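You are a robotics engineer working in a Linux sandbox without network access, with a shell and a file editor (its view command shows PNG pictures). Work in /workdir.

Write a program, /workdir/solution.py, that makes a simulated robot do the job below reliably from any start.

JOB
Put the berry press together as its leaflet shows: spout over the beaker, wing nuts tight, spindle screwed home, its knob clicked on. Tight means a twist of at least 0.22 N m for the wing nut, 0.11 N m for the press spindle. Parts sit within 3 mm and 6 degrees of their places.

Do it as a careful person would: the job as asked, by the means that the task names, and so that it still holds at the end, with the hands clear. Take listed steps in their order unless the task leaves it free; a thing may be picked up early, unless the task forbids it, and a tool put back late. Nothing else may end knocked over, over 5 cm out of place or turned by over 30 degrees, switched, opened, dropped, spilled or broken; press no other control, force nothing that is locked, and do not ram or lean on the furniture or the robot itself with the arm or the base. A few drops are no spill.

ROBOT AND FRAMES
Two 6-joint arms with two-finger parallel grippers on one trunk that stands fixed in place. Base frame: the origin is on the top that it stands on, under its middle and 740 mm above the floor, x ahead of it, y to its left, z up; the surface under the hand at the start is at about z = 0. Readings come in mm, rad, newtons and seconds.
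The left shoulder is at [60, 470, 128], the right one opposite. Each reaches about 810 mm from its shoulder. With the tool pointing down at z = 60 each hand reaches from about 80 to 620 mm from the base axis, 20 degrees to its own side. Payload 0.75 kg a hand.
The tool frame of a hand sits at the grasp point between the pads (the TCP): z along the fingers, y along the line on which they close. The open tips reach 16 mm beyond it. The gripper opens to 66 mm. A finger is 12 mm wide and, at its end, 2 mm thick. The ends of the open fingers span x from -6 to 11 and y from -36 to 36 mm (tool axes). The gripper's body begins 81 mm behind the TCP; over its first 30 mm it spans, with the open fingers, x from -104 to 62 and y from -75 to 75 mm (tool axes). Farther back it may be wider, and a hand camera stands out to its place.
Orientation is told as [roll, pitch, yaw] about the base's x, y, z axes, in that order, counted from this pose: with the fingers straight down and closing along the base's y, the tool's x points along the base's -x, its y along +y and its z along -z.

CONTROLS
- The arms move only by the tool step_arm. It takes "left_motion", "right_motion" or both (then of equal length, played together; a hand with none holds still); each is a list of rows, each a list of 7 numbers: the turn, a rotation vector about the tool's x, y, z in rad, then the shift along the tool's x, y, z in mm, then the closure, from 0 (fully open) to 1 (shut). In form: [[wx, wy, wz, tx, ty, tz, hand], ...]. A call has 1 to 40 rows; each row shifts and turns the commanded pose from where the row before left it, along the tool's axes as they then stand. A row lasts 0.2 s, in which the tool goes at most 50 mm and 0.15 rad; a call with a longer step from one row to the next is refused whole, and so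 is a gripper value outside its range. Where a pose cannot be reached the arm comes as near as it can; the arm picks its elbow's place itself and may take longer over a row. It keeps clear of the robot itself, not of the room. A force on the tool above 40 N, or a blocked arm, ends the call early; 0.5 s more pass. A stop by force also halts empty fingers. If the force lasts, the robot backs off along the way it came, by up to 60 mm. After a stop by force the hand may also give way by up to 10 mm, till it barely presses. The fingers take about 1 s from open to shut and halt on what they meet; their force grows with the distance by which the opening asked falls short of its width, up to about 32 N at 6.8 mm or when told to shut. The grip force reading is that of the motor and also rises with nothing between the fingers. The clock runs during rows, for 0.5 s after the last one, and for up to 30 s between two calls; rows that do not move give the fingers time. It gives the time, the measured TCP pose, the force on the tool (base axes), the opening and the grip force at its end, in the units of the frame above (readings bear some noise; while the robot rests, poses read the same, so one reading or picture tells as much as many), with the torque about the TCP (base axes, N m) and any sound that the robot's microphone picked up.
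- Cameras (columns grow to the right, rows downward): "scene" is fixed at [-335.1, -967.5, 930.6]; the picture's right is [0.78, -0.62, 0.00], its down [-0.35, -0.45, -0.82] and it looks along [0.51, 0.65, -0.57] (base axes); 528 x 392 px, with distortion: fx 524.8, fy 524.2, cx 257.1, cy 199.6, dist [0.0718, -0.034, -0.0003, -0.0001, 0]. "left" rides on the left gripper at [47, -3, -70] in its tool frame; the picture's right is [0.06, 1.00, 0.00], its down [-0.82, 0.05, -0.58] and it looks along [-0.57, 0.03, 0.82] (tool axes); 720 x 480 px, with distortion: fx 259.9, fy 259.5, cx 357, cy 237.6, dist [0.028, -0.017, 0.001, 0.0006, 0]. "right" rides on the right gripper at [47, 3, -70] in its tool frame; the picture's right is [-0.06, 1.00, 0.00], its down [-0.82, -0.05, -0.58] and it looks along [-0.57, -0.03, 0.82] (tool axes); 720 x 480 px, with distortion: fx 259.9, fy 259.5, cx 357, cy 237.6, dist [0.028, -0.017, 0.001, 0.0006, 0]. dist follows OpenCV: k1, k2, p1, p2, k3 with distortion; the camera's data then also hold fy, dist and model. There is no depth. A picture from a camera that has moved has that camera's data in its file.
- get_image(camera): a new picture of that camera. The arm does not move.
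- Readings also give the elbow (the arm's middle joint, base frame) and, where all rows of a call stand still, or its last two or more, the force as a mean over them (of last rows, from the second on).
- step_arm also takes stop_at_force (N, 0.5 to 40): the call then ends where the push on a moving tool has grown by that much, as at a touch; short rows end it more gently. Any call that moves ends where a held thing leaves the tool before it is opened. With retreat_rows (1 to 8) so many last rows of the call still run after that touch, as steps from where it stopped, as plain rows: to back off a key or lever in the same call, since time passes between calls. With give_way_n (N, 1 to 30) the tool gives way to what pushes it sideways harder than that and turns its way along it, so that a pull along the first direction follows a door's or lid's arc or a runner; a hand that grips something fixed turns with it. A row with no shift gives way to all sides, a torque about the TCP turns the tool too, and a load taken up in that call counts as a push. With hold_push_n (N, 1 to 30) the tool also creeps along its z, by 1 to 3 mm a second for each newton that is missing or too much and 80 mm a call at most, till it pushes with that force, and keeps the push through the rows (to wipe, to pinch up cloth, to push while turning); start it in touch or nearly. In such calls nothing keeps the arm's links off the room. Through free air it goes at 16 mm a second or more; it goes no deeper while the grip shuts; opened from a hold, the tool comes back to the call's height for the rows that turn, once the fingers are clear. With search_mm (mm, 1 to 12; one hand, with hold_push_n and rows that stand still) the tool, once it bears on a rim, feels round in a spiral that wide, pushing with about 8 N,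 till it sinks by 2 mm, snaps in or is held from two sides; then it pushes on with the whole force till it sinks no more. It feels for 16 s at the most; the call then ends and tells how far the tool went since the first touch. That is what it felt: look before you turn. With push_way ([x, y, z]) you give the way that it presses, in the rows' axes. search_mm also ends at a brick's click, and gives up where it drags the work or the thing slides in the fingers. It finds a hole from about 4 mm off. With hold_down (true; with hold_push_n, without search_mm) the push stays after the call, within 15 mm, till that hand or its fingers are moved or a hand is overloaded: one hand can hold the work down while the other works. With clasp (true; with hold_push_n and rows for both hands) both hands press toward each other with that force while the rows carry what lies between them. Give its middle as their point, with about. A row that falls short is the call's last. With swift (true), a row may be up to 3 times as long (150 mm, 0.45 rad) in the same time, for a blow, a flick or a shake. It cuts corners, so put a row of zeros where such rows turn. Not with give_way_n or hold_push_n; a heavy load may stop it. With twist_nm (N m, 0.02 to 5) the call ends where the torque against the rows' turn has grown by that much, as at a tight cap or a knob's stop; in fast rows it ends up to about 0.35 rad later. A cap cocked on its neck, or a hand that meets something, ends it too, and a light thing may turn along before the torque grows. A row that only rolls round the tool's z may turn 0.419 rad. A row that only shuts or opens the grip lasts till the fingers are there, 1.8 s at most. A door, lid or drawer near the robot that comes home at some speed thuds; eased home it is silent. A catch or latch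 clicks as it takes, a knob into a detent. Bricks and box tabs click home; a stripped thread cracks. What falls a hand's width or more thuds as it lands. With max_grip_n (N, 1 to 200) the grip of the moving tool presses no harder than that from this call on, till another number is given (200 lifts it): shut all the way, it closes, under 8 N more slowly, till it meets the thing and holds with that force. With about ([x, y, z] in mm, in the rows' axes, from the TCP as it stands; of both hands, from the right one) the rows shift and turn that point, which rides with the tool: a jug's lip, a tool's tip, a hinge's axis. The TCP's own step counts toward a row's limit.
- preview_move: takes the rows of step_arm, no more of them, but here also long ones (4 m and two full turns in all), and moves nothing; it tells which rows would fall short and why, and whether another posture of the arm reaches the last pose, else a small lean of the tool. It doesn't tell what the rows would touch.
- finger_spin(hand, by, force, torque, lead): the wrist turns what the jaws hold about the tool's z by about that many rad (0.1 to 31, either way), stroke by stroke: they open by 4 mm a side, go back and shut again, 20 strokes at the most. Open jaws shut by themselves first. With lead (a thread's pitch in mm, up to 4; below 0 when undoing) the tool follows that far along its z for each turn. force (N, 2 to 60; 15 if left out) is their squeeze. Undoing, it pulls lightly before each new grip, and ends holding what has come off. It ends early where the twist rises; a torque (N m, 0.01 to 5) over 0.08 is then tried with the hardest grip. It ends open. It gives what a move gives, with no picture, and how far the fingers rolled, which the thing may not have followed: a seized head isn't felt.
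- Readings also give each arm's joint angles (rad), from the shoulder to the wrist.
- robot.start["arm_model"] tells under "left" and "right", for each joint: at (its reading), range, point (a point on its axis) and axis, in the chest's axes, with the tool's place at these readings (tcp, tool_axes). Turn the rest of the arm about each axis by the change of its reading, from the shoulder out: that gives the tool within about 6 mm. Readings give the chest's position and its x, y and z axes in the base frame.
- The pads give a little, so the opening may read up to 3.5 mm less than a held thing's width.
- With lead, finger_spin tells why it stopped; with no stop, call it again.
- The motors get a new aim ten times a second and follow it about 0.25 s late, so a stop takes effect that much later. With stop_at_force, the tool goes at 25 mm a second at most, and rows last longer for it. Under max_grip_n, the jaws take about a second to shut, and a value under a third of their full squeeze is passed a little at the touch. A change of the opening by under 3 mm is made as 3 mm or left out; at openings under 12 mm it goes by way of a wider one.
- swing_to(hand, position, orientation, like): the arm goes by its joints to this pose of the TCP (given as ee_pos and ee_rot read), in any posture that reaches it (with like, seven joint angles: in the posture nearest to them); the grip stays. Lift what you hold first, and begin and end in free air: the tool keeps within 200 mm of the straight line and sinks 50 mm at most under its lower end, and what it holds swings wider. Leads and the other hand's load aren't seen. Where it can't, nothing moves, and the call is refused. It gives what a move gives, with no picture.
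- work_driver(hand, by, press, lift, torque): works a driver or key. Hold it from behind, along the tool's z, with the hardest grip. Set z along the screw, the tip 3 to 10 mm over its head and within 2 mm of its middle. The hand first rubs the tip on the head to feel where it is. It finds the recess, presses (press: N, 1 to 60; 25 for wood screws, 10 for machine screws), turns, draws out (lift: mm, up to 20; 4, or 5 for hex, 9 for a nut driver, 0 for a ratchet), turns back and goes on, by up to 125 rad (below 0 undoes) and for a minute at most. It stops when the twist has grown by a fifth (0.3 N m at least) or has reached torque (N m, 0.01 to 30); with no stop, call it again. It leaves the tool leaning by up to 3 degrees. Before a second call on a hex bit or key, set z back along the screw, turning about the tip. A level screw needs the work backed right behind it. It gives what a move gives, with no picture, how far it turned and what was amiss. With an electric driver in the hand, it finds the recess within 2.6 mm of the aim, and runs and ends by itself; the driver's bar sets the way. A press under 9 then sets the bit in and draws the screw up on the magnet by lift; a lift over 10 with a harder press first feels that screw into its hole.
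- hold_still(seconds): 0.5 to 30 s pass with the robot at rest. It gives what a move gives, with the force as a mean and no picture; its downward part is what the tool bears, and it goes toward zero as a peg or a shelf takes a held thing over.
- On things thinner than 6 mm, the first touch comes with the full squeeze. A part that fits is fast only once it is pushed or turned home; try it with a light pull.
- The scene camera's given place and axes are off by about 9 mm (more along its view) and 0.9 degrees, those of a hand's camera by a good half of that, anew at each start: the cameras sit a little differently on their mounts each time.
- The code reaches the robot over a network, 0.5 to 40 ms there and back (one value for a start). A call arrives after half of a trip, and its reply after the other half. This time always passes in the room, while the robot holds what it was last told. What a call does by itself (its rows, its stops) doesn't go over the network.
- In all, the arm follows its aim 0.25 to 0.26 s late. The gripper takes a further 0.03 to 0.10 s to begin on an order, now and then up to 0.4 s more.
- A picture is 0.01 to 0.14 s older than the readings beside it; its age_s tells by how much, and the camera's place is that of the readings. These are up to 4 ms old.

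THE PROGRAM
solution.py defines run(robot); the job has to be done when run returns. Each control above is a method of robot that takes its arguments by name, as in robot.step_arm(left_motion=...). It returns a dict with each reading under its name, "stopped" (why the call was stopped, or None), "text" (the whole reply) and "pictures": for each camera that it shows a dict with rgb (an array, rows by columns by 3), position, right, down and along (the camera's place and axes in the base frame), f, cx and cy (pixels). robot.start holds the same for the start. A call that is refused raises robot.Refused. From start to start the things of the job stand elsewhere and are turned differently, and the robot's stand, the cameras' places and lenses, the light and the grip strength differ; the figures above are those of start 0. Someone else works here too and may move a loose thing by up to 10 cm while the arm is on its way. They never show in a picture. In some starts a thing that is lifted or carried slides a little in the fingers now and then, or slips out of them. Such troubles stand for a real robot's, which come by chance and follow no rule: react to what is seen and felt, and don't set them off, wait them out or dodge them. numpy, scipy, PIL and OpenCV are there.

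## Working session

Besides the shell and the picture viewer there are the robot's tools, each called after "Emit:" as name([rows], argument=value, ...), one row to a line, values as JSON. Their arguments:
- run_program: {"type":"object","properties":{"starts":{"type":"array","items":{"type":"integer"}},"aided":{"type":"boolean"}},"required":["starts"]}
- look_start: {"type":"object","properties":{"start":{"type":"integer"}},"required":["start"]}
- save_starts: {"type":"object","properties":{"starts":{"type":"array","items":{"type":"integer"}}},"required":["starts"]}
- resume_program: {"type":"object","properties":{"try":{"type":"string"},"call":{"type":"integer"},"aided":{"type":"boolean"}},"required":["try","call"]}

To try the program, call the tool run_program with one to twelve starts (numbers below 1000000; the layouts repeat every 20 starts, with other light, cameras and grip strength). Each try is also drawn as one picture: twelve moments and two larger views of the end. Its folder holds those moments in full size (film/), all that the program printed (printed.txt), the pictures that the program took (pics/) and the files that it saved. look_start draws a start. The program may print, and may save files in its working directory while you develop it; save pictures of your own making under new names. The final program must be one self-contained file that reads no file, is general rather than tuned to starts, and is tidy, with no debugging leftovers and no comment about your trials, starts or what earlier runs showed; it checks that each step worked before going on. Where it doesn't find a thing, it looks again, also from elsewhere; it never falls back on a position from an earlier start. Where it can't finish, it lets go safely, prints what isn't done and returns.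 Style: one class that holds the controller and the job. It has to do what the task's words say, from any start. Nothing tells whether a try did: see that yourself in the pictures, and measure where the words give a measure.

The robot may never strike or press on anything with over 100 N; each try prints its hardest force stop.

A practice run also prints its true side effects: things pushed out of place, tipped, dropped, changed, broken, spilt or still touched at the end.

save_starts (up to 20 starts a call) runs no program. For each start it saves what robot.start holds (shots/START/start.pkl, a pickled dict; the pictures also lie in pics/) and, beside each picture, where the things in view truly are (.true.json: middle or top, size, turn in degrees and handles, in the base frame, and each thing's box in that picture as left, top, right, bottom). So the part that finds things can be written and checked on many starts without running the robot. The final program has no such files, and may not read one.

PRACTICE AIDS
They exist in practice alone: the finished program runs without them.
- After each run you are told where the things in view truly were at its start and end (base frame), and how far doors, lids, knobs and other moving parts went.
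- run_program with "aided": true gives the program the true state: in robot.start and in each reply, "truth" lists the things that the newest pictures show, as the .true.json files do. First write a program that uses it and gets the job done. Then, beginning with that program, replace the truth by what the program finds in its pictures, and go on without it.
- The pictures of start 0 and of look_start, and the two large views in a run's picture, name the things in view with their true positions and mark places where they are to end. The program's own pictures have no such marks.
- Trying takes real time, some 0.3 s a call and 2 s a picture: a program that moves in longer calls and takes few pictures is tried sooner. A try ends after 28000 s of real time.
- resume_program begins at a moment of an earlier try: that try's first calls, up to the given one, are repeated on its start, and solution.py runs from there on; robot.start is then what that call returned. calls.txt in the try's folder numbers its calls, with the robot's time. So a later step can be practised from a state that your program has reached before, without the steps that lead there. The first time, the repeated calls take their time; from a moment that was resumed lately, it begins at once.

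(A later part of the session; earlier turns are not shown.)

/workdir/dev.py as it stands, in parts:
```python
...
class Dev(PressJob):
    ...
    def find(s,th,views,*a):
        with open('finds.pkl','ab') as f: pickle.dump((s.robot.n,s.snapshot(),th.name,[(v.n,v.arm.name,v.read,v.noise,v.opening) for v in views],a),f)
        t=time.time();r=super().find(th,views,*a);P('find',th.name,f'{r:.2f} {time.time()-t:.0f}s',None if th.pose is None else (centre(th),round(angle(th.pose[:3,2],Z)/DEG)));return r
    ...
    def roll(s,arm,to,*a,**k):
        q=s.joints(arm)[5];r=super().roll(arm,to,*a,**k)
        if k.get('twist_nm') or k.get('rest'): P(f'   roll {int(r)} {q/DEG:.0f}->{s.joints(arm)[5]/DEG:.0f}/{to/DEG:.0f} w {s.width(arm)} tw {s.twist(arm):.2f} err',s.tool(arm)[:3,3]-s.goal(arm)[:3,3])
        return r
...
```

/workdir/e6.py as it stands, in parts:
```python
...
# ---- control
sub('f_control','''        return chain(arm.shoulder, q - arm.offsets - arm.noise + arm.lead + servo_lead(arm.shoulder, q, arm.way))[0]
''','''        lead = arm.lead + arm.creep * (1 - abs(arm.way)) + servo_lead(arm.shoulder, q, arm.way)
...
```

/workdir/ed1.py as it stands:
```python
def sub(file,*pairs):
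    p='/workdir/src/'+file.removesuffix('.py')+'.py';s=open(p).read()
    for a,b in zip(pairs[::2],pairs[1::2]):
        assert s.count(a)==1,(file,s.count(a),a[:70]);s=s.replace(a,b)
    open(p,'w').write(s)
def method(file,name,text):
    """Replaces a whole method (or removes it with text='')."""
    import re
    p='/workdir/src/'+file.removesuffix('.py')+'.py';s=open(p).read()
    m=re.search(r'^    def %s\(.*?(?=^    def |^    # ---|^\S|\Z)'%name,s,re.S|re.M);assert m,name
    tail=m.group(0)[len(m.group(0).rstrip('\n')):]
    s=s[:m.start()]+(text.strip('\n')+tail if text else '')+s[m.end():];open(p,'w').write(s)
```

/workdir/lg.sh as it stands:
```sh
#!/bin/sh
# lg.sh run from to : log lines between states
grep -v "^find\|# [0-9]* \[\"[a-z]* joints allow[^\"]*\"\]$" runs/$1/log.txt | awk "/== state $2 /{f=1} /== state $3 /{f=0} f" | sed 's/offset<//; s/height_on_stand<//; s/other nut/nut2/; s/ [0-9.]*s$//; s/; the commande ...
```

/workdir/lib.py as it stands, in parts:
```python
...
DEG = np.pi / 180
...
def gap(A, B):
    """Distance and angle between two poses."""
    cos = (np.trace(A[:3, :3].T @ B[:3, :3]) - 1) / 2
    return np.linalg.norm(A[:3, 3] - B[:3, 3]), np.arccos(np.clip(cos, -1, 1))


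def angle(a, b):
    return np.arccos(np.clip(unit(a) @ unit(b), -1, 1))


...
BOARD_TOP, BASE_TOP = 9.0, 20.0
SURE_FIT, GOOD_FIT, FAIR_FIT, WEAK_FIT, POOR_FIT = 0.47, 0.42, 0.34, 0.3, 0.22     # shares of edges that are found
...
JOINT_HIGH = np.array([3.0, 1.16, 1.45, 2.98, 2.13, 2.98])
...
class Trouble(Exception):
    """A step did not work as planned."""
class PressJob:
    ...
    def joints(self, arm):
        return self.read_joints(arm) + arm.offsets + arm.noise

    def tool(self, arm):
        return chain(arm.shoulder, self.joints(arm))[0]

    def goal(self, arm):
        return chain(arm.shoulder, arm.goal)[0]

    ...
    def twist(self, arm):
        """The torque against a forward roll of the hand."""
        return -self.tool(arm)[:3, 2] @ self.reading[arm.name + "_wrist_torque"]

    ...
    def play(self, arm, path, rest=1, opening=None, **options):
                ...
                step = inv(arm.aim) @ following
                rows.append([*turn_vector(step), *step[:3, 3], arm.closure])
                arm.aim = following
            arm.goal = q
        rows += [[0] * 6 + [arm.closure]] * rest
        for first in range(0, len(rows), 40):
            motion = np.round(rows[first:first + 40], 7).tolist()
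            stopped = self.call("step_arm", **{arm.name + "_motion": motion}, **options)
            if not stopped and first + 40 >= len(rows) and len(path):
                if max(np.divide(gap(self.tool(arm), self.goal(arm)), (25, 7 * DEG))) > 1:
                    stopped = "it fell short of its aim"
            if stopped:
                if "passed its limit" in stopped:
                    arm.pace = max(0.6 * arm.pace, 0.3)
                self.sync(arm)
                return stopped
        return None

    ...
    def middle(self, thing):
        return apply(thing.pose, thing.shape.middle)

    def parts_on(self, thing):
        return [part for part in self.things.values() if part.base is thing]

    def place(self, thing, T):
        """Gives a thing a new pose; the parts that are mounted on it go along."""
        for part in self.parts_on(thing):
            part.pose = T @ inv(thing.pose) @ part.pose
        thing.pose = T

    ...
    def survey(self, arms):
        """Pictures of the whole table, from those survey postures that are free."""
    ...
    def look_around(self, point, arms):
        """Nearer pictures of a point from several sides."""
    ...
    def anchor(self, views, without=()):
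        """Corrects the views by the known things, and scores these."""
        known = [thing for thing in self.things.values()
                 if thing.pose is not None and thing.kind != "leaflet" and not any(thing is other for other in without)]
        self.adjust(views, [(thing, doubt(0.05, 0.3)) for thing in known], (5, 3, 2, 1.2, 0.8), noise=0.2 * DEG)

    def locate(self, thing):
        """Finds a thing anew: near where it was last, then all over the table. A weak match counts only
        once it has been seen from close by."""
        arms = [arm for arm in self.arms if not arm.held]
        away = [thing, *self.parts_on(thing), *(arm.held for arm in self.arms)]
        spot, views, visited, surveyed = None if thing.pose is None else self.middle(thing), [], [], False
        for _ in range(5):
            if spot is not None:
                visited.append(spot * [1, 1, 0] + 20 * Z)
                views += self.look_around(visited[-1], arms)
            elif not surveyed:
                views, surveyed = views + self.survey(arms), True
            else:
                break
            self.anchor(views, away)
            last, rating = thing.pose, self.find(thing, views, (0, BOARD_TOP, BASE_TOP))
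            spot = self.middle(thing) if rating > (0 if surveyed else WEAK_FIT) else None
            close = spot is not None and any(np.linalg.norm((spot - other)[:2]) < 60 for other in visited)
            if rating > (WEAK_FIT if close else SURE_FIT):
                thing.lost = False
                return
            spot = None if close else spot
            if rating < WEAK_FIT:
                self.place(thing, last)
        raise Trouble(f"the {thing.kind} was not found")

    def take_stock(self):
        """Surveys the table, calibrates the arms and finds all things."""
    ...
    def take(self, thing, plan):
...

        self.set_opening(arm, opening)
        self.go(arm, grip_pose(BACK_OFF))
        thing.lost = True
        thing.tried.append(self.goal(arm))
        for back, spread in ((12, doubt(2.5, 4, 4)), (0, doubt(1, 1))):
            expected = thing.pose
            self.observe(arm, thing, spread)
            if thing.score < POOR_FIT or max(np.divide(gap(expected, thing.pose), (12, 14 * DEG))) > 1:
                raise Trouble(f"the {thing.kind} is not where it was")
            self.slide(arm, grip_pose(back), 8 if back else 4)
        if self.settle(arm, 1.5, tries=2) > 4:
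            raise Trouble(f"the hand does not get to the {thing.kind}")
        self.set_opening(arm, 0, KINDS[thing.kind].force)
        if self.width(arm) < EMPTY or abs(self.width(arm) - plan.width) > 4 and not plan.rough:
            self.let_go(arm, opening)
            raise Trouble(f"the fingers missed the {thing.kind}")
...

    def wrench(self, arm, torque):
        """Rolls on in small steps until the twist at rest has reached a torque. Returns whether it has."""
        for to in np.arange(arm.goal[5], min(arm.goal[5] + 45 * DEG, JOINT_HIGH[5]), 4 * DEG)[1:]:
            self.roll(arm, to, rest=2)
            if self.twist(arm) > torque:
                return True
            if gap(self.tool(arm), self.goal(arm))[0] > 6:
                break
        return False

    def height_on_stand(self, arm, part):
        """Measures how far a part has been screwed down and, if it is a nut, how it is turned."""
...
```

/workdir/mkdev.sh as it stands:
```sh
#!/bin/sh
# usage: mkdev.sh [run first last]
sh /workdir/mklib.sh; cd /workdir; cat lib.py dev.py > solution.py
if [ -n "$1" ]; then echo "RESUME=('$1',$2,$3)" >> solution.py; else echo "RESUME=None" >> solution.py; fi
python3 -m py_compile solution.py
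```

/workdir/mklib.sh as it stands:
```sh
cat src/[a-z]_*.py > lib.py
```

```bash
cd /workdir && sh lg.sh 027_start40 6 X 150 | grep -v "^ roll 0" | cut -c1-150; cat replay.py; cat t51.py | head -40
```

```text
== state 6 nut call 247 real 1299
plan right cost 3.50 w 40 pick lean 38 place lean 50 halfway True
257 t622 r take nut sc 0.59/106 w55.8 at [397.7 -362. 17.2] tilt 89.6 err [-0.3 -1. 0.2] tilt 90
259 t624 r take nut sc 0.59/127 w55.8 at [398.2 -361.3 17.9] tilt 90.8 err [0.2 -0.3 0.9] tilt 90
263 t630 r track nut sc 0.66/131 w38.6 at [398.8 -364.2 56.9] tilt 92.5 err [0.8 -0.2 0.9] tilt 90 slid 0.5mm 2.1deg
265 t638 r track nut sc 0.61/131 w38.6 at [456.2 -383. 59.2] tilt 0.2 err [-0.8 -1. 1.2] tilt 2 slid 0.5mm 2.0deg
267 t641 r track nut sc 0.65/132 w38.6 at [455.5 -384.6 28.4] tilt 1.2 err [-1.5 -1.6 1.4] tilt 2 slid 0.2mm 1.5deg
271 t647 r set_down nut sc 0.66/97 w55.6 at [459.8 -382.1 20.6] tilt 4.6 err [-1.2 -3.1 0.6] tilt 0
plan right cost 0.77 w 16.4 pick lean 24 place lean 25 halfway False
274 t667 r take nut sc 0.61/76 w32.6 at [460.7 -380.9 21.5] tilt 1.1 err [-0.3 -1.9 1.5] tilt 0
276 t669 r take nut sc 0.58/108 w32.6 at [459.7 -381.5 21.7] tilt 0.4 err [-1.3 -2.5 1.7] tilt 0
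280 t675 r track nut sc 0.60/102 w15.3 at [460.9 -377.9 61.7] tilt 0.7 err [-0.1 -1.9 1.7] tilt 1 slid 0.7mm 0.9deg
282 t682 r track nut sc 0.60/93 w15.3 off [1.8 -3.7 24.9] tilt 0.1 yaw 150 | st 0.48/85 err [0.8 1.1 1.1] tilt 0 slid 0.9mm 1.1deg
284 t684 r track nut sc 0.60/94 w15.3 off [-0.4 -0.9 11.4] tilt 0.3 yaw 150 | st 0.54/83 err [0.6 -0. 2.5] tilt 0 slid 1.1mm 1.1deg
286 t686 r track nut sc 0.60/94 w15.3 off [-0.1 0.2 5.5] tilt 0.2 yaw 150 | st 0.52/78 err [-0.1 1. 1.6] tilt 0 slid 0.9mm 1.1deg
288 t688 r track nut sc 0.61/93 w15.3 off [-0.3 -0.2 1.1] tilt 0.3 yaw 150 | st 0.52/83 err [-0.3 0.6 1.3] tilt 0 slid 1.0mm 1.1deg
291 t694 r sits nut sc 0.58/78 w26.4 off [0.4 -0.4 1.4] tilt 0.7 yaw 151 | st 0.54/76 err [0.3 0.3 1.5] tilt 0
292 t694 r sits nut sc 0.56/75 w26.4 off [-0.6 0.2 0.4] tilt 0.0 yaw 151 | st 0.51/73 err [-0.6 0.9 0.5] tilt 0
296 t710 l tighten_nut nut sc 0.56/114 w54.1 off [-0.6 0.1 -0.3] tilt 0.2 yaw 151 | st 0.48/153 err [-0.5 0.9 -0.1] tilt 0
313 t760 l tighten_nut nut sc 0.49/139 w54.3 off [-0.6 -0. -3.1] tilt 0.3 yaw -52 | st 0.43/173 err [-0.5 0.9 -0.9] tilt 0
326 t805 l tighten_nut nut sc 0.46/133 w54.1 off [-0.5 -0.1 -5.4] tilt 0.1 yaw -53 | st 0.44/182 err [-0.3 0.9 -0.3] tilt 0
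 # 335 ["left joints allow a turn about the tool's z of: [0.873, -5.061]", 'stopped in row 17 (left hand): the torque grew by the amount asked; the co
 roll 1 -76->118/135 w 22.6 tw 0.04 err [-0.1 0.5 -0.5]
343 t855 l tighten_nut nut sc 0.49/131 w53.7 off [-0.5 0. -7.9] tilt 0.3 yaw -49 | st 0.44/185 err [-0.3 1. -0.7] tilt 0
== state 7 nut call 344 real 1846
plan right cost 3.20 w 40 pick lean 30 place lean 60 halfway True
348 t881 r take nut2 sc 0.59/96 w56.4 at [242. -389.6 16.5] tilt 90.9 err [-1. -0.6 -0.5] tilt 90
350 t884 r take nut2 sc 0.58/110 w56.4 at [241.8 -389.4 17.1] tilt 90.7 err [-1.2 -0.4 0.1] tilt 90
354 t889 r track nut2 sc 0.68/99 w38.7 at [242. -390.6 57. ] tilt 92.5 err [0. 0.4 1. ] tilt 90 slid 1.6mm 1.9deg
356 t898 r track nut2 sc 0.68/97 w38.7 at [456.7 -390.7 58.6] tilt 1.2 err [0.7 -0.7 1.6] tilt 2 slid 0.9mm 3.9deg
358 t900 r track nut2 sc 0.68/96 w38.7 at [457.4 -393.1 30.4] tilt 0.6 err [0.4 -1.1 1.4] tilt 2 slid 1.2mm 2.8deg
362 t907 r set_down nut2 sc 0.64/91 w55.6 at [457.1 -388.9 21.5] tilt 0.3 err [1.1 1.1 1.5] tilt 0
plan right cost 0.16 w 16.4 pick lean 0 place lean 0 halfway False
365 t918 r take nut2 sc 0.59/87 w32.8 at [455.7 -391.1 20.3] tilt 1.2 err [-0.3 -1.1 0.3] tilt 0
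367 t920 r take nut2 sc 0.58/127 w32.8 at [456.8 -391.6 21.5] tilt 1.0 err [0.8 -1.6 1.5] tilt 0
373 t928 r track nut2 sc 0.65/118 w15.3 at [457.3 -391.4 62.6] tilt 0.7 err [0.3 -1.4 1.6] tilt 1 slid 2.7mm 1.2deg
375 t934 r track nut2 sc 0.62/130 w15.3 off [0.4 -4.2 24.3] tilt 0.4 yaw -45 | st 0.62/305 err [-0.5 -1. 0.8] tilt 1 slid 2.8mm 0.9deg
377 t937 r track nut2 sc 0.62/130 w15.3 off [0.1 0.1 13. ] tilt 0.2 yaw -45 | st 0.61/305 err [0.3 -0.8 0.4] tilt 1 slid 2.9mm 0.8deg
379 t939 r track nut2 sc 0.61/125 w15.3 off [0.2 0.2 1.9] tilt 0.2 yaw -45 | st 0.57/333 err [0.3 -0.8 0.4] tilt 1 slid 2.9mm 0.9deg
381 t941 r track nut2 sc 0.62/120 w15.3 off [0.2 0.2 0.4] tilt 1.5 yaw -45 | st 0.60/334 err [0.1 -0.6 0.9] tilt 0 slid 2.8mm 2.5deg
384 t947 r sits nut2 sc 0.64/87 w26.4 off [0.4 0.6 0.1] tilt 1.9 yaw -44 | st 0.62/306 err [0.2 -0.3 0.6] tilt 0
385 t947 r sits nut2 sc 0.61/93 w26.4 off [0.1 0.6 0. ] tilt 0.0 yaw -45 | st 0.62/306 err [0.2 -0.3 0.5] tilt 0
388 t954 r tighten_nut nut2 sc 0.62/105 w54.3 off [0.1 0.8 -0.5] tilt 0.2 yaw -45 | st 0.60/331 err [0.2 -0.1 0. ] tilt 0
400 t992 r tighten_nut nut2 sc 0.59/127 w53.7 off [0.2 0.5 -2.4] tilt 0.2 yaw 50 | st 0.67/330 err [0.3 -0.4 0.2] tilt 0
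412 t1030 r tighten_nut nut2 sc 0.57/124 w53.7 off [0.1 0.2 -4.6] tilt 0.1 yaw 50 | st 0.66/333 err [0.2 -0.7 -0. ] tilt 0
423 t1067 r tighten_nut nut2 sc 0.57/120 w54.5 off [0. 0.1 -6.6] tilt 0.2 yaw 43 | st 0.66/335 err [0.1 -0.8 0.9] tilt 0
 # 426 ["right joints allow a turn about the tool's z of: [2.094, -4.014]", 'stopped in row 12 (right hand): the torque grew by the amount asked; the 
 roll 1 -62->56/135 w 22.8 tw 0.05 err [0.5 -0.7 2.1]
437 t1087 r tighten_nut nut2 sc 0.54/123 w54.5 off [-0.1 0.6 -7.5] tilt 0.2 yaw 118 | st 0.60/325 err [-0. -0.3 0. ] tilt 0
== state 8 spindle call 438 real 2198
plan left cost 1.19 w 29 pick lean 35 place lean 45 halfway False
442 t1105 l take spindle sc 0.10/144 w44.7 at [351.7 251. 15.9] tilt 83.3 err [-19.3 3. -6.1] tilt 80
!! The spindle needs another try: the spindle is not where it was
plan left cost 1.63 w 29 pick lean 38 place lean 45 halfway False
454 t1170 l take spindle sc 0.44/149 w44.7 at [371.8 249.6 21.3] tilt 79.6 err [0.8 1.6 -0.7] tilt 80
456 t1172 l take spindle sc 0.40/194 w44.7 at [371.2 250.3 21.6] tilt 79.4 err [0.2 2.3 -0.4] tilt 80
460 t1178 l track spindle sc 0.40/198 w28.9 at [370.2 250.2 60.9] tilt 79.7 err [0.2 2.2 0.9] tilt 80 slid 0.6mm 0.6deg
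462 t1188 l track spindle sc 0.49/195 w28.9 off [-0.4 -0.2 33. ] tilt 0.4 yaw 149 | st 0.47/26 err [-1.6 -1. 2.2] tilt 1 slid 1.6mm 1.1deg
464 t1190 l track spindle sc 0.50/195 w28.9 off [-0.9 0.1 24.7] tilt 0.1 yaw 149 | st 0.56/28 err [-2.3 -1.9 2.9] tilt 0 slid 1.7mm 0.9deg
466 t1192 l track spindle sc 0.53/185 w28.9 off [-1.7 -1.8 14.7] tilt 0.8 yaw 149 | st 0.59/33 err [-3.6 -2.6 2.9] tilt 0 slid 2.4mm 1.9deg
468 t1195 l track spindle sc 0.51/176 w28.9 off [-2.5 -1.3 5. ] tilt 1.2 yaw 149 | st 0.56/35 err [-2.9 -2. 3.2] tilt 1 slid 3.0mm 3.2deg
470 t1197 l track spindle sc 0.55/162 w28.7 off [-3.6 -1.8 1.1] tilt 0.4 yaw 148 | st 0.61/36 err [-3.6 -1.8 3.4] tilt 0 slid 3.8mm 3.9deg
473 t1203 l sits spindle sc 0.55/137 w38.7 off [-3.7 -2.3 0.7] tilt 2.0 yaw 151 | st 0.57/34 err [-2.7 -1.5 3.1] tilt 0
474 t1203 l sits spindle sc 0.53/134 w38.7 off [-2. -0.9 0.8] tilt 0.0 yaw 152 | st 0.58/34 err [-2.1 -1. 3.4] tilt 0
478 t1219 r screw_spindle spindle sc 0.62/131 w44.5 off [0.1 -0.2 -1.7] tilt 0.5 yaw 152 | st 0.64/234 err [-1.2 -0.4 1.2] tilt 0
487 t1245 r screw_spindle spindle sc 0.58/147 w43.6 off [0.8 -0.1 -4.4] tilt 0.4 yaw 152 | st 0.65/229 err [-1. -0.2 0.9] tilt 0
496 t1271 r screw_spindle spindle sc 0.59/147 w43.6 off [0.8 -0.2 -7.6] tilt 0.4 yaw 152 | st 0.64/230 err [-1.1 -0.2 0.8] tilt 0
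505 t1298 r screw_spindle spindle sc 0.57/146 w43.6 off [1.1 -0.2 -10.6] tilt 0.5 yaw 152 | st 0.64/228 err [-1. -0.2 0.9] tilt 0
 # 514 ["right joints allow a turn about the tool's z of: [2.094, -3.84]", 'stopped in row 15 (right hand): the torque grew by the amount asked; the c
 roll 1 -63->53/63 w 29.5 tw -0.01 err [0. 0. 0.]
517 t1325 r screw_spindle spindle sc 0.50/149 w44.5 off [1.3 0.1 -13. ] tilt 0.5 yaw 152 | st 0.63/179 err [-0.8 0.1 1.4] tilt 0
531 t1342 r screw_spindle spindle sc 0.53/146 w44.3 off [0.8 -0. -13.1] tilt 0.4 yaw 152 | st 0.52/244 err [-0.6 -0.1 2.4] tilt 0
== state 9 knob call 532 real 2686
plan right cost 0.34 w 56 pick lean 18 place lean 20 halfway False
535 t1357 r take knob sc 0.63/126 w66.0 at [232.7 -307. 20.5] tilt 1.0 err [-0.3 -1. -0.5] tilt 0
537 t1359 r take knob sc 0.61/148 w66.0 at [232.9 -307. 21.4] tilt 0.8 err [-0.1 -1. 0.4] tilt 0
541 t1365 r track knob sc 0.62/146 w54.0 at [233.1 -307.9 60.3] tilt 0.9 err [0.1 -0.9 0.3] tilt 0 slid 0.3mm 2.4deg
543 t1374 r track knob sc 0.66/142 w54.0 off [-1.6 -0.3 31. ] tilt 1.2 yaw -165 | st 0.67/80 err [-1.1 -0.6 0.8] tilt 1 slid 0.8mm 1.5deg
545 t1376 r track knob sc 0.64/145 w54.0 off [-0.1 0.1 18.2] tilt 0.2 yaw -164 | st 0.66/88 err [-0.7 -0.2 1. ] tilt 1 slid 0.7mm 1.5deg
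547 t1379 r track knob sc 0.65/145 w54.0 off [0.1 -0.2 11.5] tilt 0.7 yaw -164 | st 0.68/86 err [-1.4 -0.5 1.3] tilt 1 slid 0.7mm 1.6deg
549 t1385 r track knob sc 0.64/145 w54.0 off [-0.3 0. 6.7] tilt 0.3 yaw -164 | st 0.67/84 err [-0.8 -0.2 1.5] tilt 0 slid 0.8mm 1.7deg
551 t1388 r track knob sc 0.62/145 w54.0 off [-0. 0.1 0.8] tilt 0.6 yaw -164 | st 0.67/83 err [-1.5 -0.2 1.6] tilt 0 slid 0.7mm 1.6deg
554 t1393 r sits knob sc 0.63/127 w65.9 off [-0.2 0.4 1. ] tilt 0.3 yaw -165 | st 0.63/98 err [-0.6 0.1 1.7] tilt 0
555 t1393 r sits knob sc 0.63/126 w65.9 off [-0.5 0.7 0.7] tilt 0.0 yaw -165 | st 0.65/98 err [-0.8 0.3 1.3] tilt 0
558 t1399 r click_knob knob sc 0.63/141 w65.9 off [-0.3 0.6 0.5] tilt 0.3 yaw -165 | st 0.62/110 err [-0.7 0.2 1.2] tilt 0
 # 562 ["right joints allow a turn about the tool's z of: [2.967, -2.967]", 'heard: snap']
drew back by [-14.8 -18.6 38.2] axis [-0.1 -0.2 1. ]
real 2851
"""Offline replay of observes from a dev run."""
import pickle,json,glob,sys,os,re,time,numpy as np,cv2
from lib import *
np.set_printoptions(precision=1,suppress=True,linewidth=220)
TN={'board':'board','leaflet':'leaflet','stand':'press stand','beaker':'beaker','pan':'pan','disc':'disc','basket':'basket','plate':'plate','bar':'cross bar','nut':'wing nut','spindle':'press spindle','knob':'knob','block':'block'}
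def stream(run):
    f=open(f'runs/{run}/obs.pkl','rb')
    while True:
        try: yield pickle.load(f)
        except EOFError: return
_pics={}
def picture(run,n):
    if run not in _pics:
        calls=[int(l.split()[0]) for l in open(f'runs/{run}/replies.txt') if l.split()[1]=='get_image']
        files=sorted(glob.glob(f'runs/{run}/pics/*.json'));files=[f for f in files if 'true' not in f]
        files=files[len(files)-len(calls):];_pics[run]=dict(zip(calls,files))
    f=_pics[run][n];p=json.load(open(f));p['rgb']=cv2.imread(f[:-5]+'.png')[...,::-1].copy();return p
SH=None
class Fake:
    def __init__(s,p): s.p=p
    def get_image(s,camera): return {'pictures':{camera:s.p}}
def restore(run,rec,cls=PressJob):
    global SH
    SH=SH or make_shapes()
    n,snap,an,tn,spread,ap,truth=rec
    job=cls.__new__(cls);vars(job).update(pickle.loads(snap));job.shapes=SH;job.matches=[];job.robot=Fake(picture(run,n))
    for t in job.things.values(): t.shape=SH[t.kind]
    return job,[a for a in job.arms if a.name==an][0],job.things[tn]
def centre(th): return apply(th.pose,{'stand':[0,-30,99.5],'pan':[0,-15,10.5],'knob':[0,0,11.5]}.get(th.kind,th.shape.middle))
def true(th,truth):
    T=[t for t in truth or [] if t['name'].endswith(TN[th.kind])]
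    return min(T,key=lambda t:np.linalg.norm(centre(th)-t['centre'])) if T else None
def who(run): return {int(l.split()[0]):l.split()[3] for l in open(f'runs/{run}/log.txt') if re.match(r'\d+ t\d+ ',l)}
def draw(job,view,things,zoom=1):
    im=cv2.resize(view.rgb[...,::-1],None,fx=zoom,fy=zoom,interpolation=cv2.INTER_CUBIC)
    for th in things:
        if th.pose is None: continue
        e=job.edges_of(view,th,3)
        if not len(e.local): continue
        for x,a in zip((e.pixels+.5)*zoom-.5,edge_equations(view,e,th.pose,1)[2]): cv2.circle(im,(int(x[0]*16),int(x[1]*16)),14,(0,255,0) if a>.4 else (255,0,255),-1,cv2.LINE_AA,4)
    return im
def finds(run):
    f=open(f'runs/{run}/finds.pkl','rb')
    while True:
        try: yield pickle.load(f)
        except EOFError: return
def restore_find(run,rec,cls=PressJob):
    global SH
    SH=SH or make_shapes()
    n,snap,name,vs,a=rec;job=cls.__new__(cls);vars(job).update(pickle.loads(snap));job.shapes=SH;job.matches=[];views=[]
    for t in job.things.values(): t.shape=SH[t.kind]
    for c,an,read,noise,op in vs:
        v=new_view(picture(run,c),arm=job.arms[an=='right'],read=read,noise=noise,opening=op);job.locate_view(v);views.append(v)
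    return job,job.things[name],views,a
import os;os.environ['OMP_NUM_THREADS']='1'
from replay import *
def one(a):
    run,k=a
    rec=[r for r in finds(run) if r[2]=='spindle'][k];job,th,views,a=restore_find(run,rec);t0=time.time();r=job.find(th,views,*a);print(run,k,len(views),r,job.middle(th),round(time.time()-t0))
def pan():
    run='026_start22';prev=None
    for rec in stream(run):
        if rec[0] not in(81,83,85,87,89,123,125): continue
        job,arm,th=restore(run,rec);A=th.in_hand.copy();job.observe(arm,th,rec[4],rec[5]);print(rec[0],turn_vector(inv(A)@th.in_hand)/DEG,round(th.score,2))
from multiprocessing import Pool
pan()
with Pool(2) as p: p.map(one,[('026_start28',1),('026_start29',1),('026_start28',0),('026_start29',0)])
```

```bash
cd /workdir && python3 - <<'E'
import cv2,numpy as np
ims=[cv2.imread(f'runs/027_start40/o{n:04d}.jpg') for n in (456,462,470,473)]
cv2.imwrite('v/a.png',np.vstack([np.hstack(ims[:2]),np.hstack(ims[2:])]))
E
```

```text
(no output)
```

View /workdir/v/a.png

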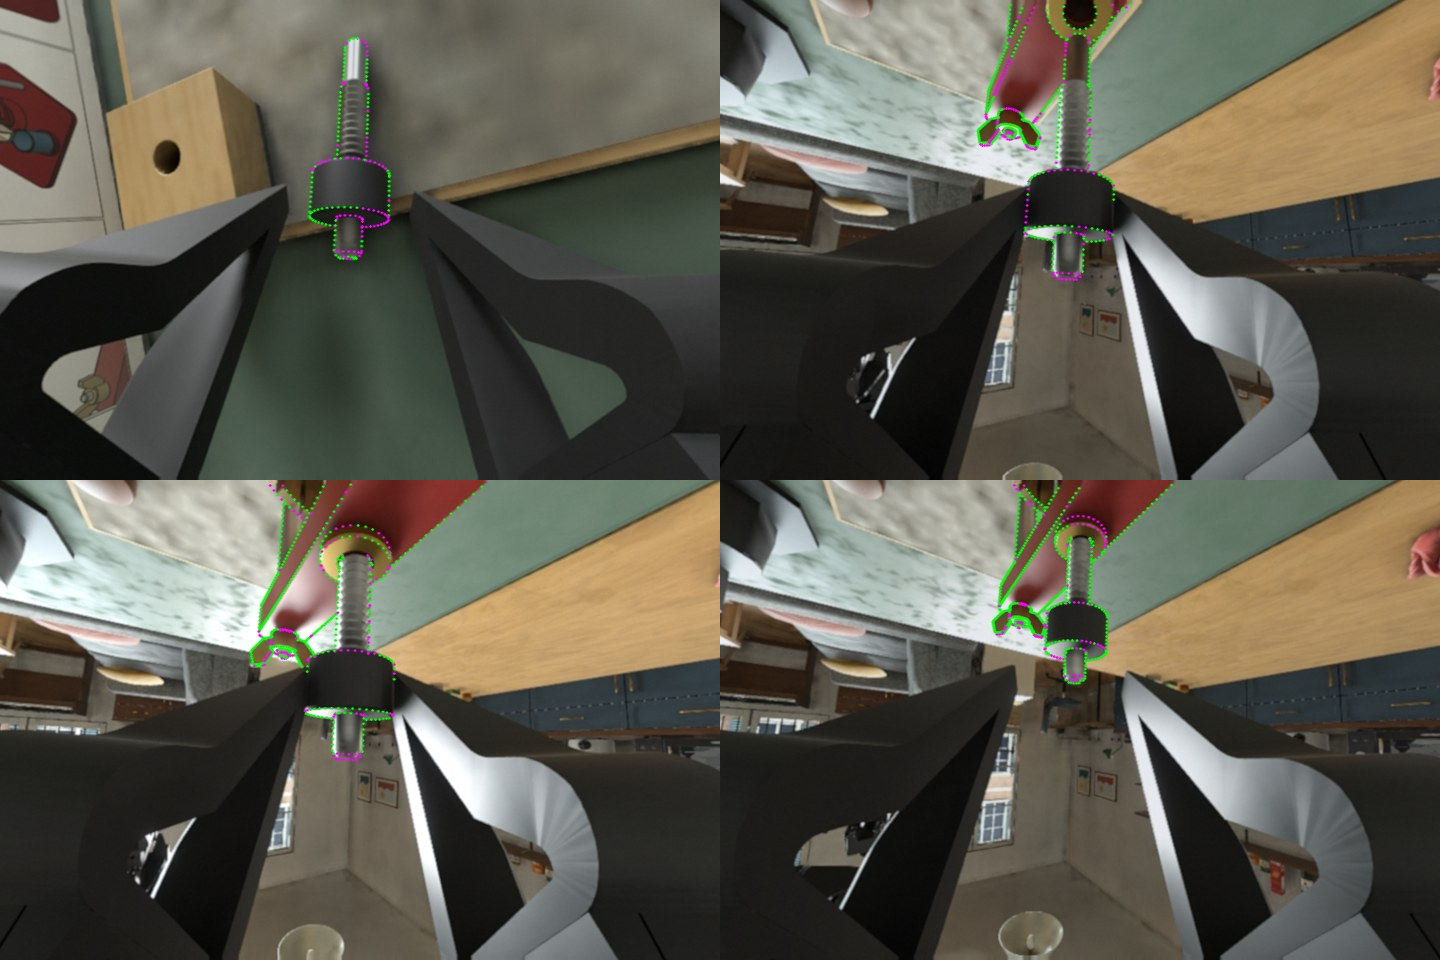

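```bash
cd /workdir && cat > e7.py <<'E'
from ed1 import *
method('j_job','wrench','''
    def wrench(self, arm, torque):
        """Rolls on in small steps until the twist at rest has reached a torque, and eases off. Returns whether it has."""
        for to in np.arange(arm.goal[5], min(arm.goal[5] + 45 * DEG, JOINT_HIGH[5]), 4 * DEG)[1:]:
            self.roll(arm, to, rest=2)
            reached = self.twist(arm) > torque
            if reached or gap(self.tool(arm), self.goal(arm))[0] > 6:
                self.roll(arm, self.joints(arm)[5])
                return reached
        return False
''')
sub('f_control','''            if not stopped and first + 40 >= len(rows) and len(path):
                if max(np.divide(gap(self.tool(arm), self.goal(arm)), (25, 7 * DEG))) > 1:
                    stopped = "it fell short of its aim"
''','''            astray = first + 40 >= len(rows) and len(path) and exceeds(self.tool(arm), self.goal(arm), 25, 7)
            if not stopped and (astray or "out of reach" in self.reading["text"]):
                stopped = "it fell short of its aim"
''')
sub('a_geom','''def angle(a, b):''','''def exceeds(A, B, mm, degrees):
    """Whether two poses differ by more than a distance or an angle."""
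    return max(np.divide(gap(A, B), (mm, degrees * DEG))) > 1


def angle(a, b):''')
sub('j_job','max(np.divide(gap(expected, thing.pose), (12, 14 * DEG))) > 1','exceeds(expected, thing.pose, 12, 14)')
method('i_find','locate','''
    def locate(self, thing):
        """Finds a thing anew: near where it was last, then all over the table. A weak match counts only
        once it has been seen from close by, and a poor one only once the whole table has been searched too."""
        arms = [arm for arm in self.arms if not arm.held]
        away = [thing, *self.parts_on(thing), *(arm.held for arm in self.arms)]
        spot, views, visited, surveyed = None if thing.pose is None else self.middle(thing), [], [], False
        for _ in range(5):
            if spot is not None:
                visited.append(spot * [1, 1, 0] + 20 * Z)
                views += self.look_around(visited[-1], arms)
            elif not surveyed:
                views, surveyed = views + self.survey(arms), True
            else:
                break
            self.anchor(views, away)
            last, rating = thing.pose, self.find(thing, views, (0, BOARD_TOP, BASE_TOP))
            spot = self.middle(thing) if rating > (0 if surveyed else WEAK_FIT) else None
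            close = spot is not None and any(np.linalg.norm((spot - other)[:2]) < 60 for other in visited)
            if rating > ((POOR_FIT if surveyed else WEAK_FIT) if close else SURE_FIT):
                thing.lost = False
                return
            spot = None if close else spot
            if rating < WEAK_FIT:
                self.place(thing, last)
        raise Trouble(f"the {thing.kind} was not found")
''')
E
python3 e7.py && sh mkdev.sh && for s in 42 47 31; do echo "=== $s"; sh lg.sh 027_start$s 0 X 150 | awk '/^== state/{if(n)printf " [%d looks] ",n; n=0; printf "\n%s %s: ",$3,$4} /^plan/{printf "%s c%s w%s %s/%s h%s; ",$2,$4,$6,$9,$12,substr($14,1,1)} / track .* off /{n++} /^landing|^drew|^!!/{printf "%s; ",$0} END{print ""}'; done
```

```text
=== 42

0 beaker: left c1.61 w50 4/20 hF;  [4 looks] 
1 pan: left c0.62 w7.8 5/6 hF;  [6 looks] 
2 disc: left c0.25 w22 5/4 hF;  [5 looks] 
3 basket: right c0.02 w5.4 0/1 hF;  [5 looks] 
4 plate: right c0.01 w23.6 0/1 hF;  [6 looks] 
5 bar: right c0.08 w29.6 5/1 hF;  [10 looks] 
6 nut: right c2.85 w40 49/40 hT; right c0.18 w16.4 1/1 hF; !! The nut needs another try: the right arm was stopped: it fell short of its aim; drew back by [-2.1 -10.2 26. ] axis [-0. 0. 1.];  [6 looks] 
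7 nut: right c3.15 w40 39/50 hT; right c0.28 w16.4 8/11 hF; !! The nut needs another try: the right arm was stopped: it fell short of its aim;  [5 looks] 
8 spindle: left c0.83 w29 36/35 hF;  [8 looks] 
9 knob: right c0.20 w56 10/10 hF; 
=== 47

0 beaker: left c0.05 w50 1/1 hF;  [8 looks] 
1 pan: left c0.26 w7.8 6/5 hF;  [4 looks] 
2 disc: left c0.17 w22 5/5 hF;  [4 looks] 
3 basket: right c0.18 w5.4 10/10 hF;  [5 looks] 
4 plate: right c0.30 w23.6 15/15 hF;  [8 looks] 
5 bar: right c0.42 w29.6 20/20 hF;  [5 looks] 
6 nut: right c1.76 w16.4 35/35 hF;  [4 looks] 
7 nut: left c3.61 w40 49/40 hT; left c0.88 w16.4 26/25 hF;  [4 looks] 
8 spindle: left c0.25 w29 20/20 hF;  [8 looks] 
9 knob: right c0.65 w56 24/25 hF; drew back by [-11.4 20.8 38.2] axis [-0.1 0.2 1. ]; 
=== 31

0 beaker: left c0.03 w50 1/0 hF;  [4 looks] 
1 pan: left c0.25 w7.8 5/5 hF;  [4 looks] 
2 disc: left c0.14 w22 5/5 hF;  [4 looks] 
3 basket: left c0.56 w5.4 20/20 hF;  [5 looks] 
4 plate: right c2.30 w23.6 1/0 hT; left c1.04 w23.6 30/30 hF;  [7 looks] 
5 bar: left c0.53 w29.6 20/20 hF; !! The bar needs another try: the left arm was stopped: stopped in row 7 (left hand): the held thing left the tool; left c0.92 w29.6 15/15 hF;  [5 looks] 
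6 nut: left c1.76 w40 7/10 hT; left c0.56 w16.4 5/5 hF; !! The nut needs another try: the left arm was stopped: it fell short of its aim;  [4 looks] 
7 nut: left c3.33 w40 40/50 hT; left c0.39 w16.4 15/15 hF;  [4 looks] 
8 spindle: left c2.97 w11.2 13/80 hF;  [7 looks] 
9 knob: right c1.67 w56 1/0 hT; left c0.70 w56 15/25 hF; 
```

Emit:
run_program(starts=[32,34,35,36,37,38,39], aided=true)

```text
start 32: the program did not end by itself; ended at 89 s after 46 calls; force stops 0; side effects: none; picture: runs/028_start32/film.png
truly, at the start (base frame, mm): press stand middle [328.0, 79.0, 109.0], turned -88.0 degrees; juice beaker middle [235.0, 364.0, 30.0], turned -162.0 degrees; juice pan middle [387.0, 276.0, 20.0], turned -88.0 degrees; drain disc middle [243.0, 267.0, 21.0], turned -88.0 degrees; stave basket middle [413.0, -103.0, 44.0], turned -88.0 degrees; pressing plate middle [493.0, 101.0, 38.0], turned 173.0 degrees; cross bar middle [318.0, -156.0, 20.0], turned -88.0 degrees; wing nut middle [252.0, -103.0, 17.0], turned -145.0 degrees; wing nut middle [205.0, 1.0, 17.0], turned 84.0 degrees; press spindle middle [324.0, 420.0, 21.0], turned 140.0 degrees; spindle knob middle [180.0, -182.0, 18.0], turned 136.0 degrees; berry press board middle [333.0, 80.0, 5.0], turned -88.0 degrees; spindle block middle [419.0, 394.0, 24.0], turned -88.0 degrees; berry press leaflet middle [618.0, 370.0, 133.0], turned -89.0 degrees
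truly, at the end (base frame, mm): press stand middle [328.0, 79.0, 109.0], turned -88.0 degrees; juice beaker middle [235.0, 364.0, 30.0], turned -162.0 degrees; juice pan middle [387.0, 276.0, 20.0], turned -88.0 degrees; drain disc middle [243.0, 267.0, 21.0], turned -88.0 degrees; stave basket middle [413.0, -103.0, 44.0], turned -88.0 degrees; pressing plate middle [493.0, 101.0, 38.0], turned 173.0 degrees; cross bar middle [318.0, -156.0, 20.0], turned -88.0 degrees; wing nut middle [252.0, -103.0, 17.0], turned -145.0 degrees; wing nut middle [205.0, 1.0, 17.0], turned 84.0 degrees; press spindle middle [324.0, 420.0, 21.0], turned 140.0 degrees; spindle knob middle [180.0, -182.0, 18.0], turned 136.0 degrees; spindle block middle [419.0, 394.0, 24.0], turned -88.0 degrees; berry press leaflet middle [618.0, 370.0, 133.0], turned -89.0 degrees

start 34: the program ran to its end; ended at 1278 s after 527 calls; force stops 0; side effects: none; picture: runs/028_start34/film.png
truly, at the start (base frame, mm): press stand middle [335.0, -85.0, 109.0], turned -91.0 degrees; juice beaker middle [182.0, 183.0, 27.0], turned 123.0 degrees; juice pan middle [403.0, 109.0, 20.0], turned -91.0 degrees; drain disc middle [215.0, 80.0, 21.0], turned 13.0 degrees; stave basket middle [399.0, -276.0, 44.0], turned 84.0 degrees; pressing plate middle [466.0, -420.0, 40.0], turned 59.0 degrees; cross bar middle [291.0, -346.0, 20.0], turned -91.0 degrees; wing nut middle [359.0, -384.0, 17.0], turned 25.0 degrees; wing nut middle [200.0, -331.0, 17.0], turned 147.0 degrees; press spindle middle [389.0, 257.0, 19.0], turned 87.0 degrees; spindle knob middle [222.0, -425.0, 21.0], turned 49.0 degrees; spindle block middle [440.0, 225.0, 24.0], turned -91.0 degrees; berry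 press leaflet middle [620.0, 222.0, 133.0], turned -90.0 degrees; berry press board middle [340.0, -85.0, 5.0], turned -91.0 degrees
truly, at the end (base frame, mm): press stand middle [335.0, -85.0, 109.0], turned -91.0 degrees; juice beaker middle [269.0, -84.0, 41.0], turned -65.0 degrees; juice pan middle [351.0, -85.0, 82.0], turned -95.0 degrees; drain disc middle [365.0, -86.0, 87.0], turned 71.0 degrees; stave basket middle [365.0, -86.0, 110.0], turned 146.0 degrees; pressing plate middle [366.0, -84.0, 130.0], turned 98.0 degrees; cross bar middle [364.0, -87.0, 185.0], turned -91.0 degrees; wing nut middle [367.0, -1.0, 203.0], turned -133.0 degrees; wing nut middle [364.0, -171.0, 203.0], turned -136.0 degrees; press spindle middle [364.0, -87.0, 208.0], turned -142.0 degrees; spindle knob middle [364.0, -87.0, 251.0], turned -108.0 degrees; spindle block middle [441.0, 225.0, 24.0], turned -91.0 degrees

start 35: the program ran to its end; ended at 1465 s after 574 calls; force stops 0; side effects: none; picture: runs/028_start35/film.png
truly, at the start (base frame, mm): press stand middle [335.0, 80.0, 109.0], turned -90.0 degrees; juice beaker middle [198.0, 410.0, 30.0], turned -38.0 degrees; juice pan middle [400.0, 275.0, 20.0], turned -90.0 degrees; drain disc middle [248.0, 249.0, 21.0], turned 15.0 degrees; stave basket middle [415.0, -105.0, 44.0], turned -90.0 degrees; pressing plate middle [506.0, -264.0, 37.0], turned 163.0 degrees; cross bar middle [298.0, -165.0, 20.0], turned -89.0 degrees; wing nut middle [181.0, 120.0, 11.0], turned -144.0 degrees; wing nut middle [206.0, -225.0, 17.0], turned 177.0 degrees; press spindle middle [357.0, 393.0, 21.0], turned 43.0 degrees; spindle knob middle [181.0, -128.0, 18.0], turned -96.0 degrees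; berry press board middle [340.0, 80.0, 5.0], turned -90.0 degrees; spindle block middle [435.0, 392.0, 24.0], turned -90.0 degrees; berry press leaflet middle [615.0, 373.0, 133.0], turned -92.0 degrees
truly, at the end (base frame, mm): press stand middle [335.0, 80.0, 109.0], turned -90.0 degrees; juice beaker middle [269.0, 80.0, 41.0], turned 165.0 degrees; juice pan middle [350.0, 80.0, 82.0], turned -90.0 degrees; drain disc middle [366.0, 80.0, 87.0], turned 21.0 degrees; stave basket middle [365.0, 79.0, 110.0], turned -101.0 degrees; pressing plate middle [367.0, 78.0, 130.0], turned -150.0 degrees; cross bar middle [365.0, 79.0, 185.0], turned -90.0 degrees; wing nut middle [365.0, 165.0, 203.0], turned 100.0 degrees; wing nut middle [365.0, -5.0, 203.0], turned -136.0 degrees; press spindle middle [365.0, 79.0, 208.0], turned 167.0 degrees; spindle knob middle [365.0, 79.0, 251.0], turned -42.0 degrees; spindle block middle [435.0, 392.0, 24.0], turned -90.0 degrees; berry press leaflet middle [615.0, 373.0, 133.0], turned -92.0 degrees
The nut needs another try: the right arm was stopped: stopped in row 7 (right hand): the held thing left the tool; the commanded pose is now the measured one
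The spindle needs another try: the spindle is not where it was
The knob needs another try: the knob is not where it was

start 36: the program ran to its end; ended at 1270 s after 505 calls; force stops 0; side effects: none; picture: runs/028_start36/film.png
truly, at the start (base frame, mm): press stand middle [334.0, 77.0, 109.0], turned -88.0 degrees; juice beaker middle [176.0, 168.0, 27.0], turned -111.0 degrees; juice pan middle [341.0, 273.0, 20.0], turned 105.0 degrees; drain disc middle [501.0, 35.0, 19.0], turned 9.0 degrees; stave basket middle [436.0, -103.0, 44.0], turned -67.0 degrees; pressing plate middle [494.0, -236.0, 40.0], turned 180.0 degrees; cross bar middle [309.0, -212.0, 20.0], turned -73.0 degrees; wing nut middle [225.0, -159.0, 17.0], turned 15.0 degrees; wing nut middle [200.0, -235.0, 17.0], turned -83.0 degrees; press spindle middle [476.0, 159.0, 21.0], turned 81.0 degrees; spindle knob middle [182.0, -94.0, 18.0], turned 10.0 degrees; berry press board middle [339.0, 77.0, 5.0], turned -88.0 degrees; spindle block middle [424.0, 392.0, 24.0], turned -88.0 degrees
truly, at the end (base frame, mm): press stand middle [334.0, 77.0, 109.0], turned -88.0 degrees; juice beaker middle [268.0, 75.0, 41.0], turned 58.0 degrees; juice pan middle [349.0, 78.0, 82.0], turned -85.0 degrees; drain disc middle [364.0, 79.0, 87.0], turned 74.0 degrees; stave basket middle [363.0, 79.0, 110.0], turned -32.0 degrees; pressing plate middle [365.0, 80.0, 130.0], turned -136.0 degrees; cross bar middle [363.0, 79.0, 185.0], turned 92.0 degrees; wing nut middle [366.0, -7.0, 203.0], turned -133.0 degrees; wing nut middle [361.0, 163.0, 203.0], turned 166.0 degrees; press spindle middle [363.0, 79.0, 208.0], turned 180.0 degrees; spindle knob middle [363.0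, 79.0, 251.0], turned 105.0 degrees; spindle block middle [424.0, 392.0, 24.0], turned -88.0 degrees; berry press leaflet middle [611.0, 367.0, 133.0], turned -90.0 degrees

start 37: the program ran to its end; ended at 1469 s after 599 calls; force stops 0; side effects: none; picture: runs/028_start37/film.png
truly, at the start (base frame, mm): press stand middle [328.0, 27.0, 109.0], turned -91.0 degrees; juice beaker middle [179.0, 309.0, 28.0], turned 97.0 degrees; juice pan middle [396.0, 221.0, 20.0], turned -91.0 degrees; drain disc middle [208.0, 195.0, 21.0], turned -84.0 degrees; stave basket middle [406.0, -159.0, 44.0], turned -91.0 degrees; pressing plate middle [434.0, -333.0, 39.0], turned -35.0 degrees; cross bar middle [308.0, -208.0, 20.0], turned -91.0 degrees; wing nut middle [184.0, -215.0, 17.0], turned -171.0 degrees; wing nut middle [255.0, -241.0, 17.0], turned -112.0 degrees; press spindle middle [472.0, 321.0, 24.0], turned 83.0 degrees; spindle knob middle [199.0, -317.0, 21.0], turned -128.0 degrees; berry press board middle [333.0, 27.0, 5.0], turned -91.0 degrees; spindle block middle [432.0, 338.0, 24.0], turned -91.0 degrees; berry press leaflet middle [605.0, 312.0, 133.0], turned -90.0 degrees
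truly, at the end (base frame, mm): press stand middle [328.0, 27.0, 109.0], turned -91.0 degrees; juice beaker middle [263.0, 27.0, 41.0], turned -89.0 degrees; juice pan middle [343.0, 26.0, 82.0], turned -91.0 degrees; drain disc middle [358.0, 26.0, 87.0], turned -46.0 degrees; stave basket middle [358.0, 28.0, 110.0], turned -134.0 degrees; pressing plate middle [359.0, 29.0, 130.0], turned 28.0 degrees; cross bar middle [358.0, 26.0, 185.0], turned -91.0 degrees; wing nut middle [360.0, 112.0, 203.0], turned -49.0 degrees; wing nut middle [357.0, -58.0, 203.0], turned -152.0 degrees; press spindle middle [358.0, 26.0, 208.0], turned 9.0 degrees; spindle knob middle [358.0, 26.0, 251.0], turned 123.0 degrees; spindle block middle [433.0, 338.0, 24.0], turned -91.0 degrees; berry press leaflet middle [605.0, 312.0, 133.0], turned -90.0 degrees
The disc needs another try: the left arm was stopped: stopped in row 7 (left hand): the held thing left the tool; the commanded pose is now the measured one
The plate needs another try: the right arm was stopped: stopped in row 12 (right hand): the held thing left the tool; the commanded pose is now the measured one
The spindle needs another try: the spindle is not where it was

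start 38: the program ran to its end; ended at 1983 s after 710 calls; force stops 0; side effects: none; picture: runs/028_start38/film.png
truly, at the start (base frame, mm): press stand middle [275.0, -35.0, 109.0], turned -88.0 degrees; juice beaker middle [173.0, 299.0, 30.0], turned 50.0 degrees; juice pan middle [332.0, 163.0, 20.0], turned -88.0 degrees; drain disc middle [136.0, 148.0, 21.0], turned 91.0 degrees; stave basket middle [363.0, -216.0, 44.0], turned -88.0 degrees; pressing plate middle [427.0, -335.0, 40.0], turned -143.0 degrees; cross bar middle [270.0, -345.0, 20.0], turned -88.0 degrees; wing nut middle [324.0, -300.0, 17.0], turned 65.0 degrees; wing nut middle [152.0, -149.0, 17.0], turned -76.0 degrees; press spindle middle [298.0, 277.0, 21.0], turned -104.0 degrees; spindle knob middle [246.0, -192.0, 21.0], turned 3.0 degrees; spindle block middle [362.0, 281.0, 24.0], turned -88.0 degrees; berry press leaflet middle [560.0, 280.0, 133.0], turned -90.0 degrees; berry press board middle [280.0, -35.0, 5.0], turned -88.0 degrees
truly, at the end (base frame, mm): press stand middle [275.0, -35.0, 109.0], turned -88.0 degrees; juice beaker middle [210.0, -38.0, 41.0], turned 109.0 degrees; juice pan middle [291.0, -35.0, 82.0], turned -88.0 degrees; drain disc middle [306.0, -34.0, 87.0], turned 137.0 degrees; stave basket middle [305.0, -33.0, 110.0], turned 56.0 degrees; pressing plate middle [306.0, -33.0, 130.0], turned -139.0 degrees; cross bar middle [305.0, -33.0, 185.0], turned -88.0 degrees; wing nut middle [309.0, -118.0, 203.0], turned -134.0 degrees; wing nut middle [302.0, 51.0, 203.0], turned -134.0 degrees; press spindle middle [305.0, -33.0, 208.0], turned 11.0 degrees; spindle knob middle [305.0, -33.0, 251.0], turned 142.0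 degrees; spindle block middle [362.0, 281.0, 24.0], turned -88.0 degrees; berry press leaflet middle [560.0, 280.0, 133.0], turned -90.0 degrees
The pan needs another try: the left arm was stopped: stopped in row 27 (left hand): the held thing left the tool; the commanded pose is now the measured one
The basket needs another try: the basket has slipped in the fingers
The plate needs another try: the right arm was stopped: stopped in row 5 (right hand): the held thing left the tool; the commanded pose is now the measured one
The plate needs another try: the right arm was stopped: stopped in row 7 (right hand): the held thing left the tool; the commanded pose is now the measured one
The nut needs another try: the fingers missed the nut
The nut needs another try: the right arm was stopped: stopped in row 11 (right hand): the held thing left the tool; the commanded pose is now the measured one
The nut needs another try: the fingers missed the nut
The spindle needs another try: the spindle is not where it was

start 39: the program ran to its end; ended at 1350 s after 567 calls; force stops 0; side effects: none; picture: runs/028_start39/film.png
truly, at the start (base frame, mm): press stand middle [276.0, -24.0, 109.0], turned -89.0 degrees; juice beaker middle [205.0, 303.0, 30.0], turned 48.0 degrees; juice pan middle [336.0, 173.0, 20.0], turned -89.0 degrees; drain disc middle [137.0, 163.0, 21.0], turned 59.0 degrees; stave basket middle [361.0, -206.0, 44.0], turned -89.0 degrees; pressing plate middle [404.0, -324.0, 40.0], turned -109.0 degrees; cross bar middle [149.0, -252.0, 20.0], turned 145.0 degrees; wing nut middle [143.0, -110.0, 17.0], turned 111.0 degrees; wing nut middle [315.0, -295.0, 17.0], turned 63.0 degrees; press spindle middle [430.0, 13.0,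 15.0], turned -168.0 degrees; spindle knob middle [194.0, -380.0, 20.0], turned -42.0 degrees; spindle block middle [368.0, 291.0, 24.0], turned -89.0 degrees; berry press leaflet middle [564.0, 269.0, 133.0], turned -89.0 degrees
truly, at the end (base frame, mm): press stand middle [276.0, -24.0, 109.0], turned -89.0 degrees; juice beaker middle [211.0, -25.0, 41.0], turned 98.0 degrees; juice pan middle [292.0, -24.0, 82.0], turned -89.0 degrees; drain disc middle [307.0, -23.0, 87.0], turned 87.0 degrees; stave basket middle [306.0, -22.0, 110.0], turned -73.0 degrees; pressing plate middle [308.0, -22.0, 130.0], turned -74.0 degrees; cross bar middle [306.0, -23.0, 185.0], turned 92.0 degrees; wing nut middle [308.0, -108.0, 203.0], turned -134.0 degrees; wing nut middle [304.0, 62.0, 203.0], turned -138.0 degrees; press spindle middle [306.0, -23.0, 208.0], turned -132.0 degrees; spindle knob middle [306.0, -23.0, 251.0], turned -152.0 degrees; spindle block middle [368.0, 291.0, 24.0], turned -89.0 degrees; berry press leaflet middle [564.0, 269.0, 133.0], turned -89.0 degrees
The basket needs another try: the basket is not where it was
```

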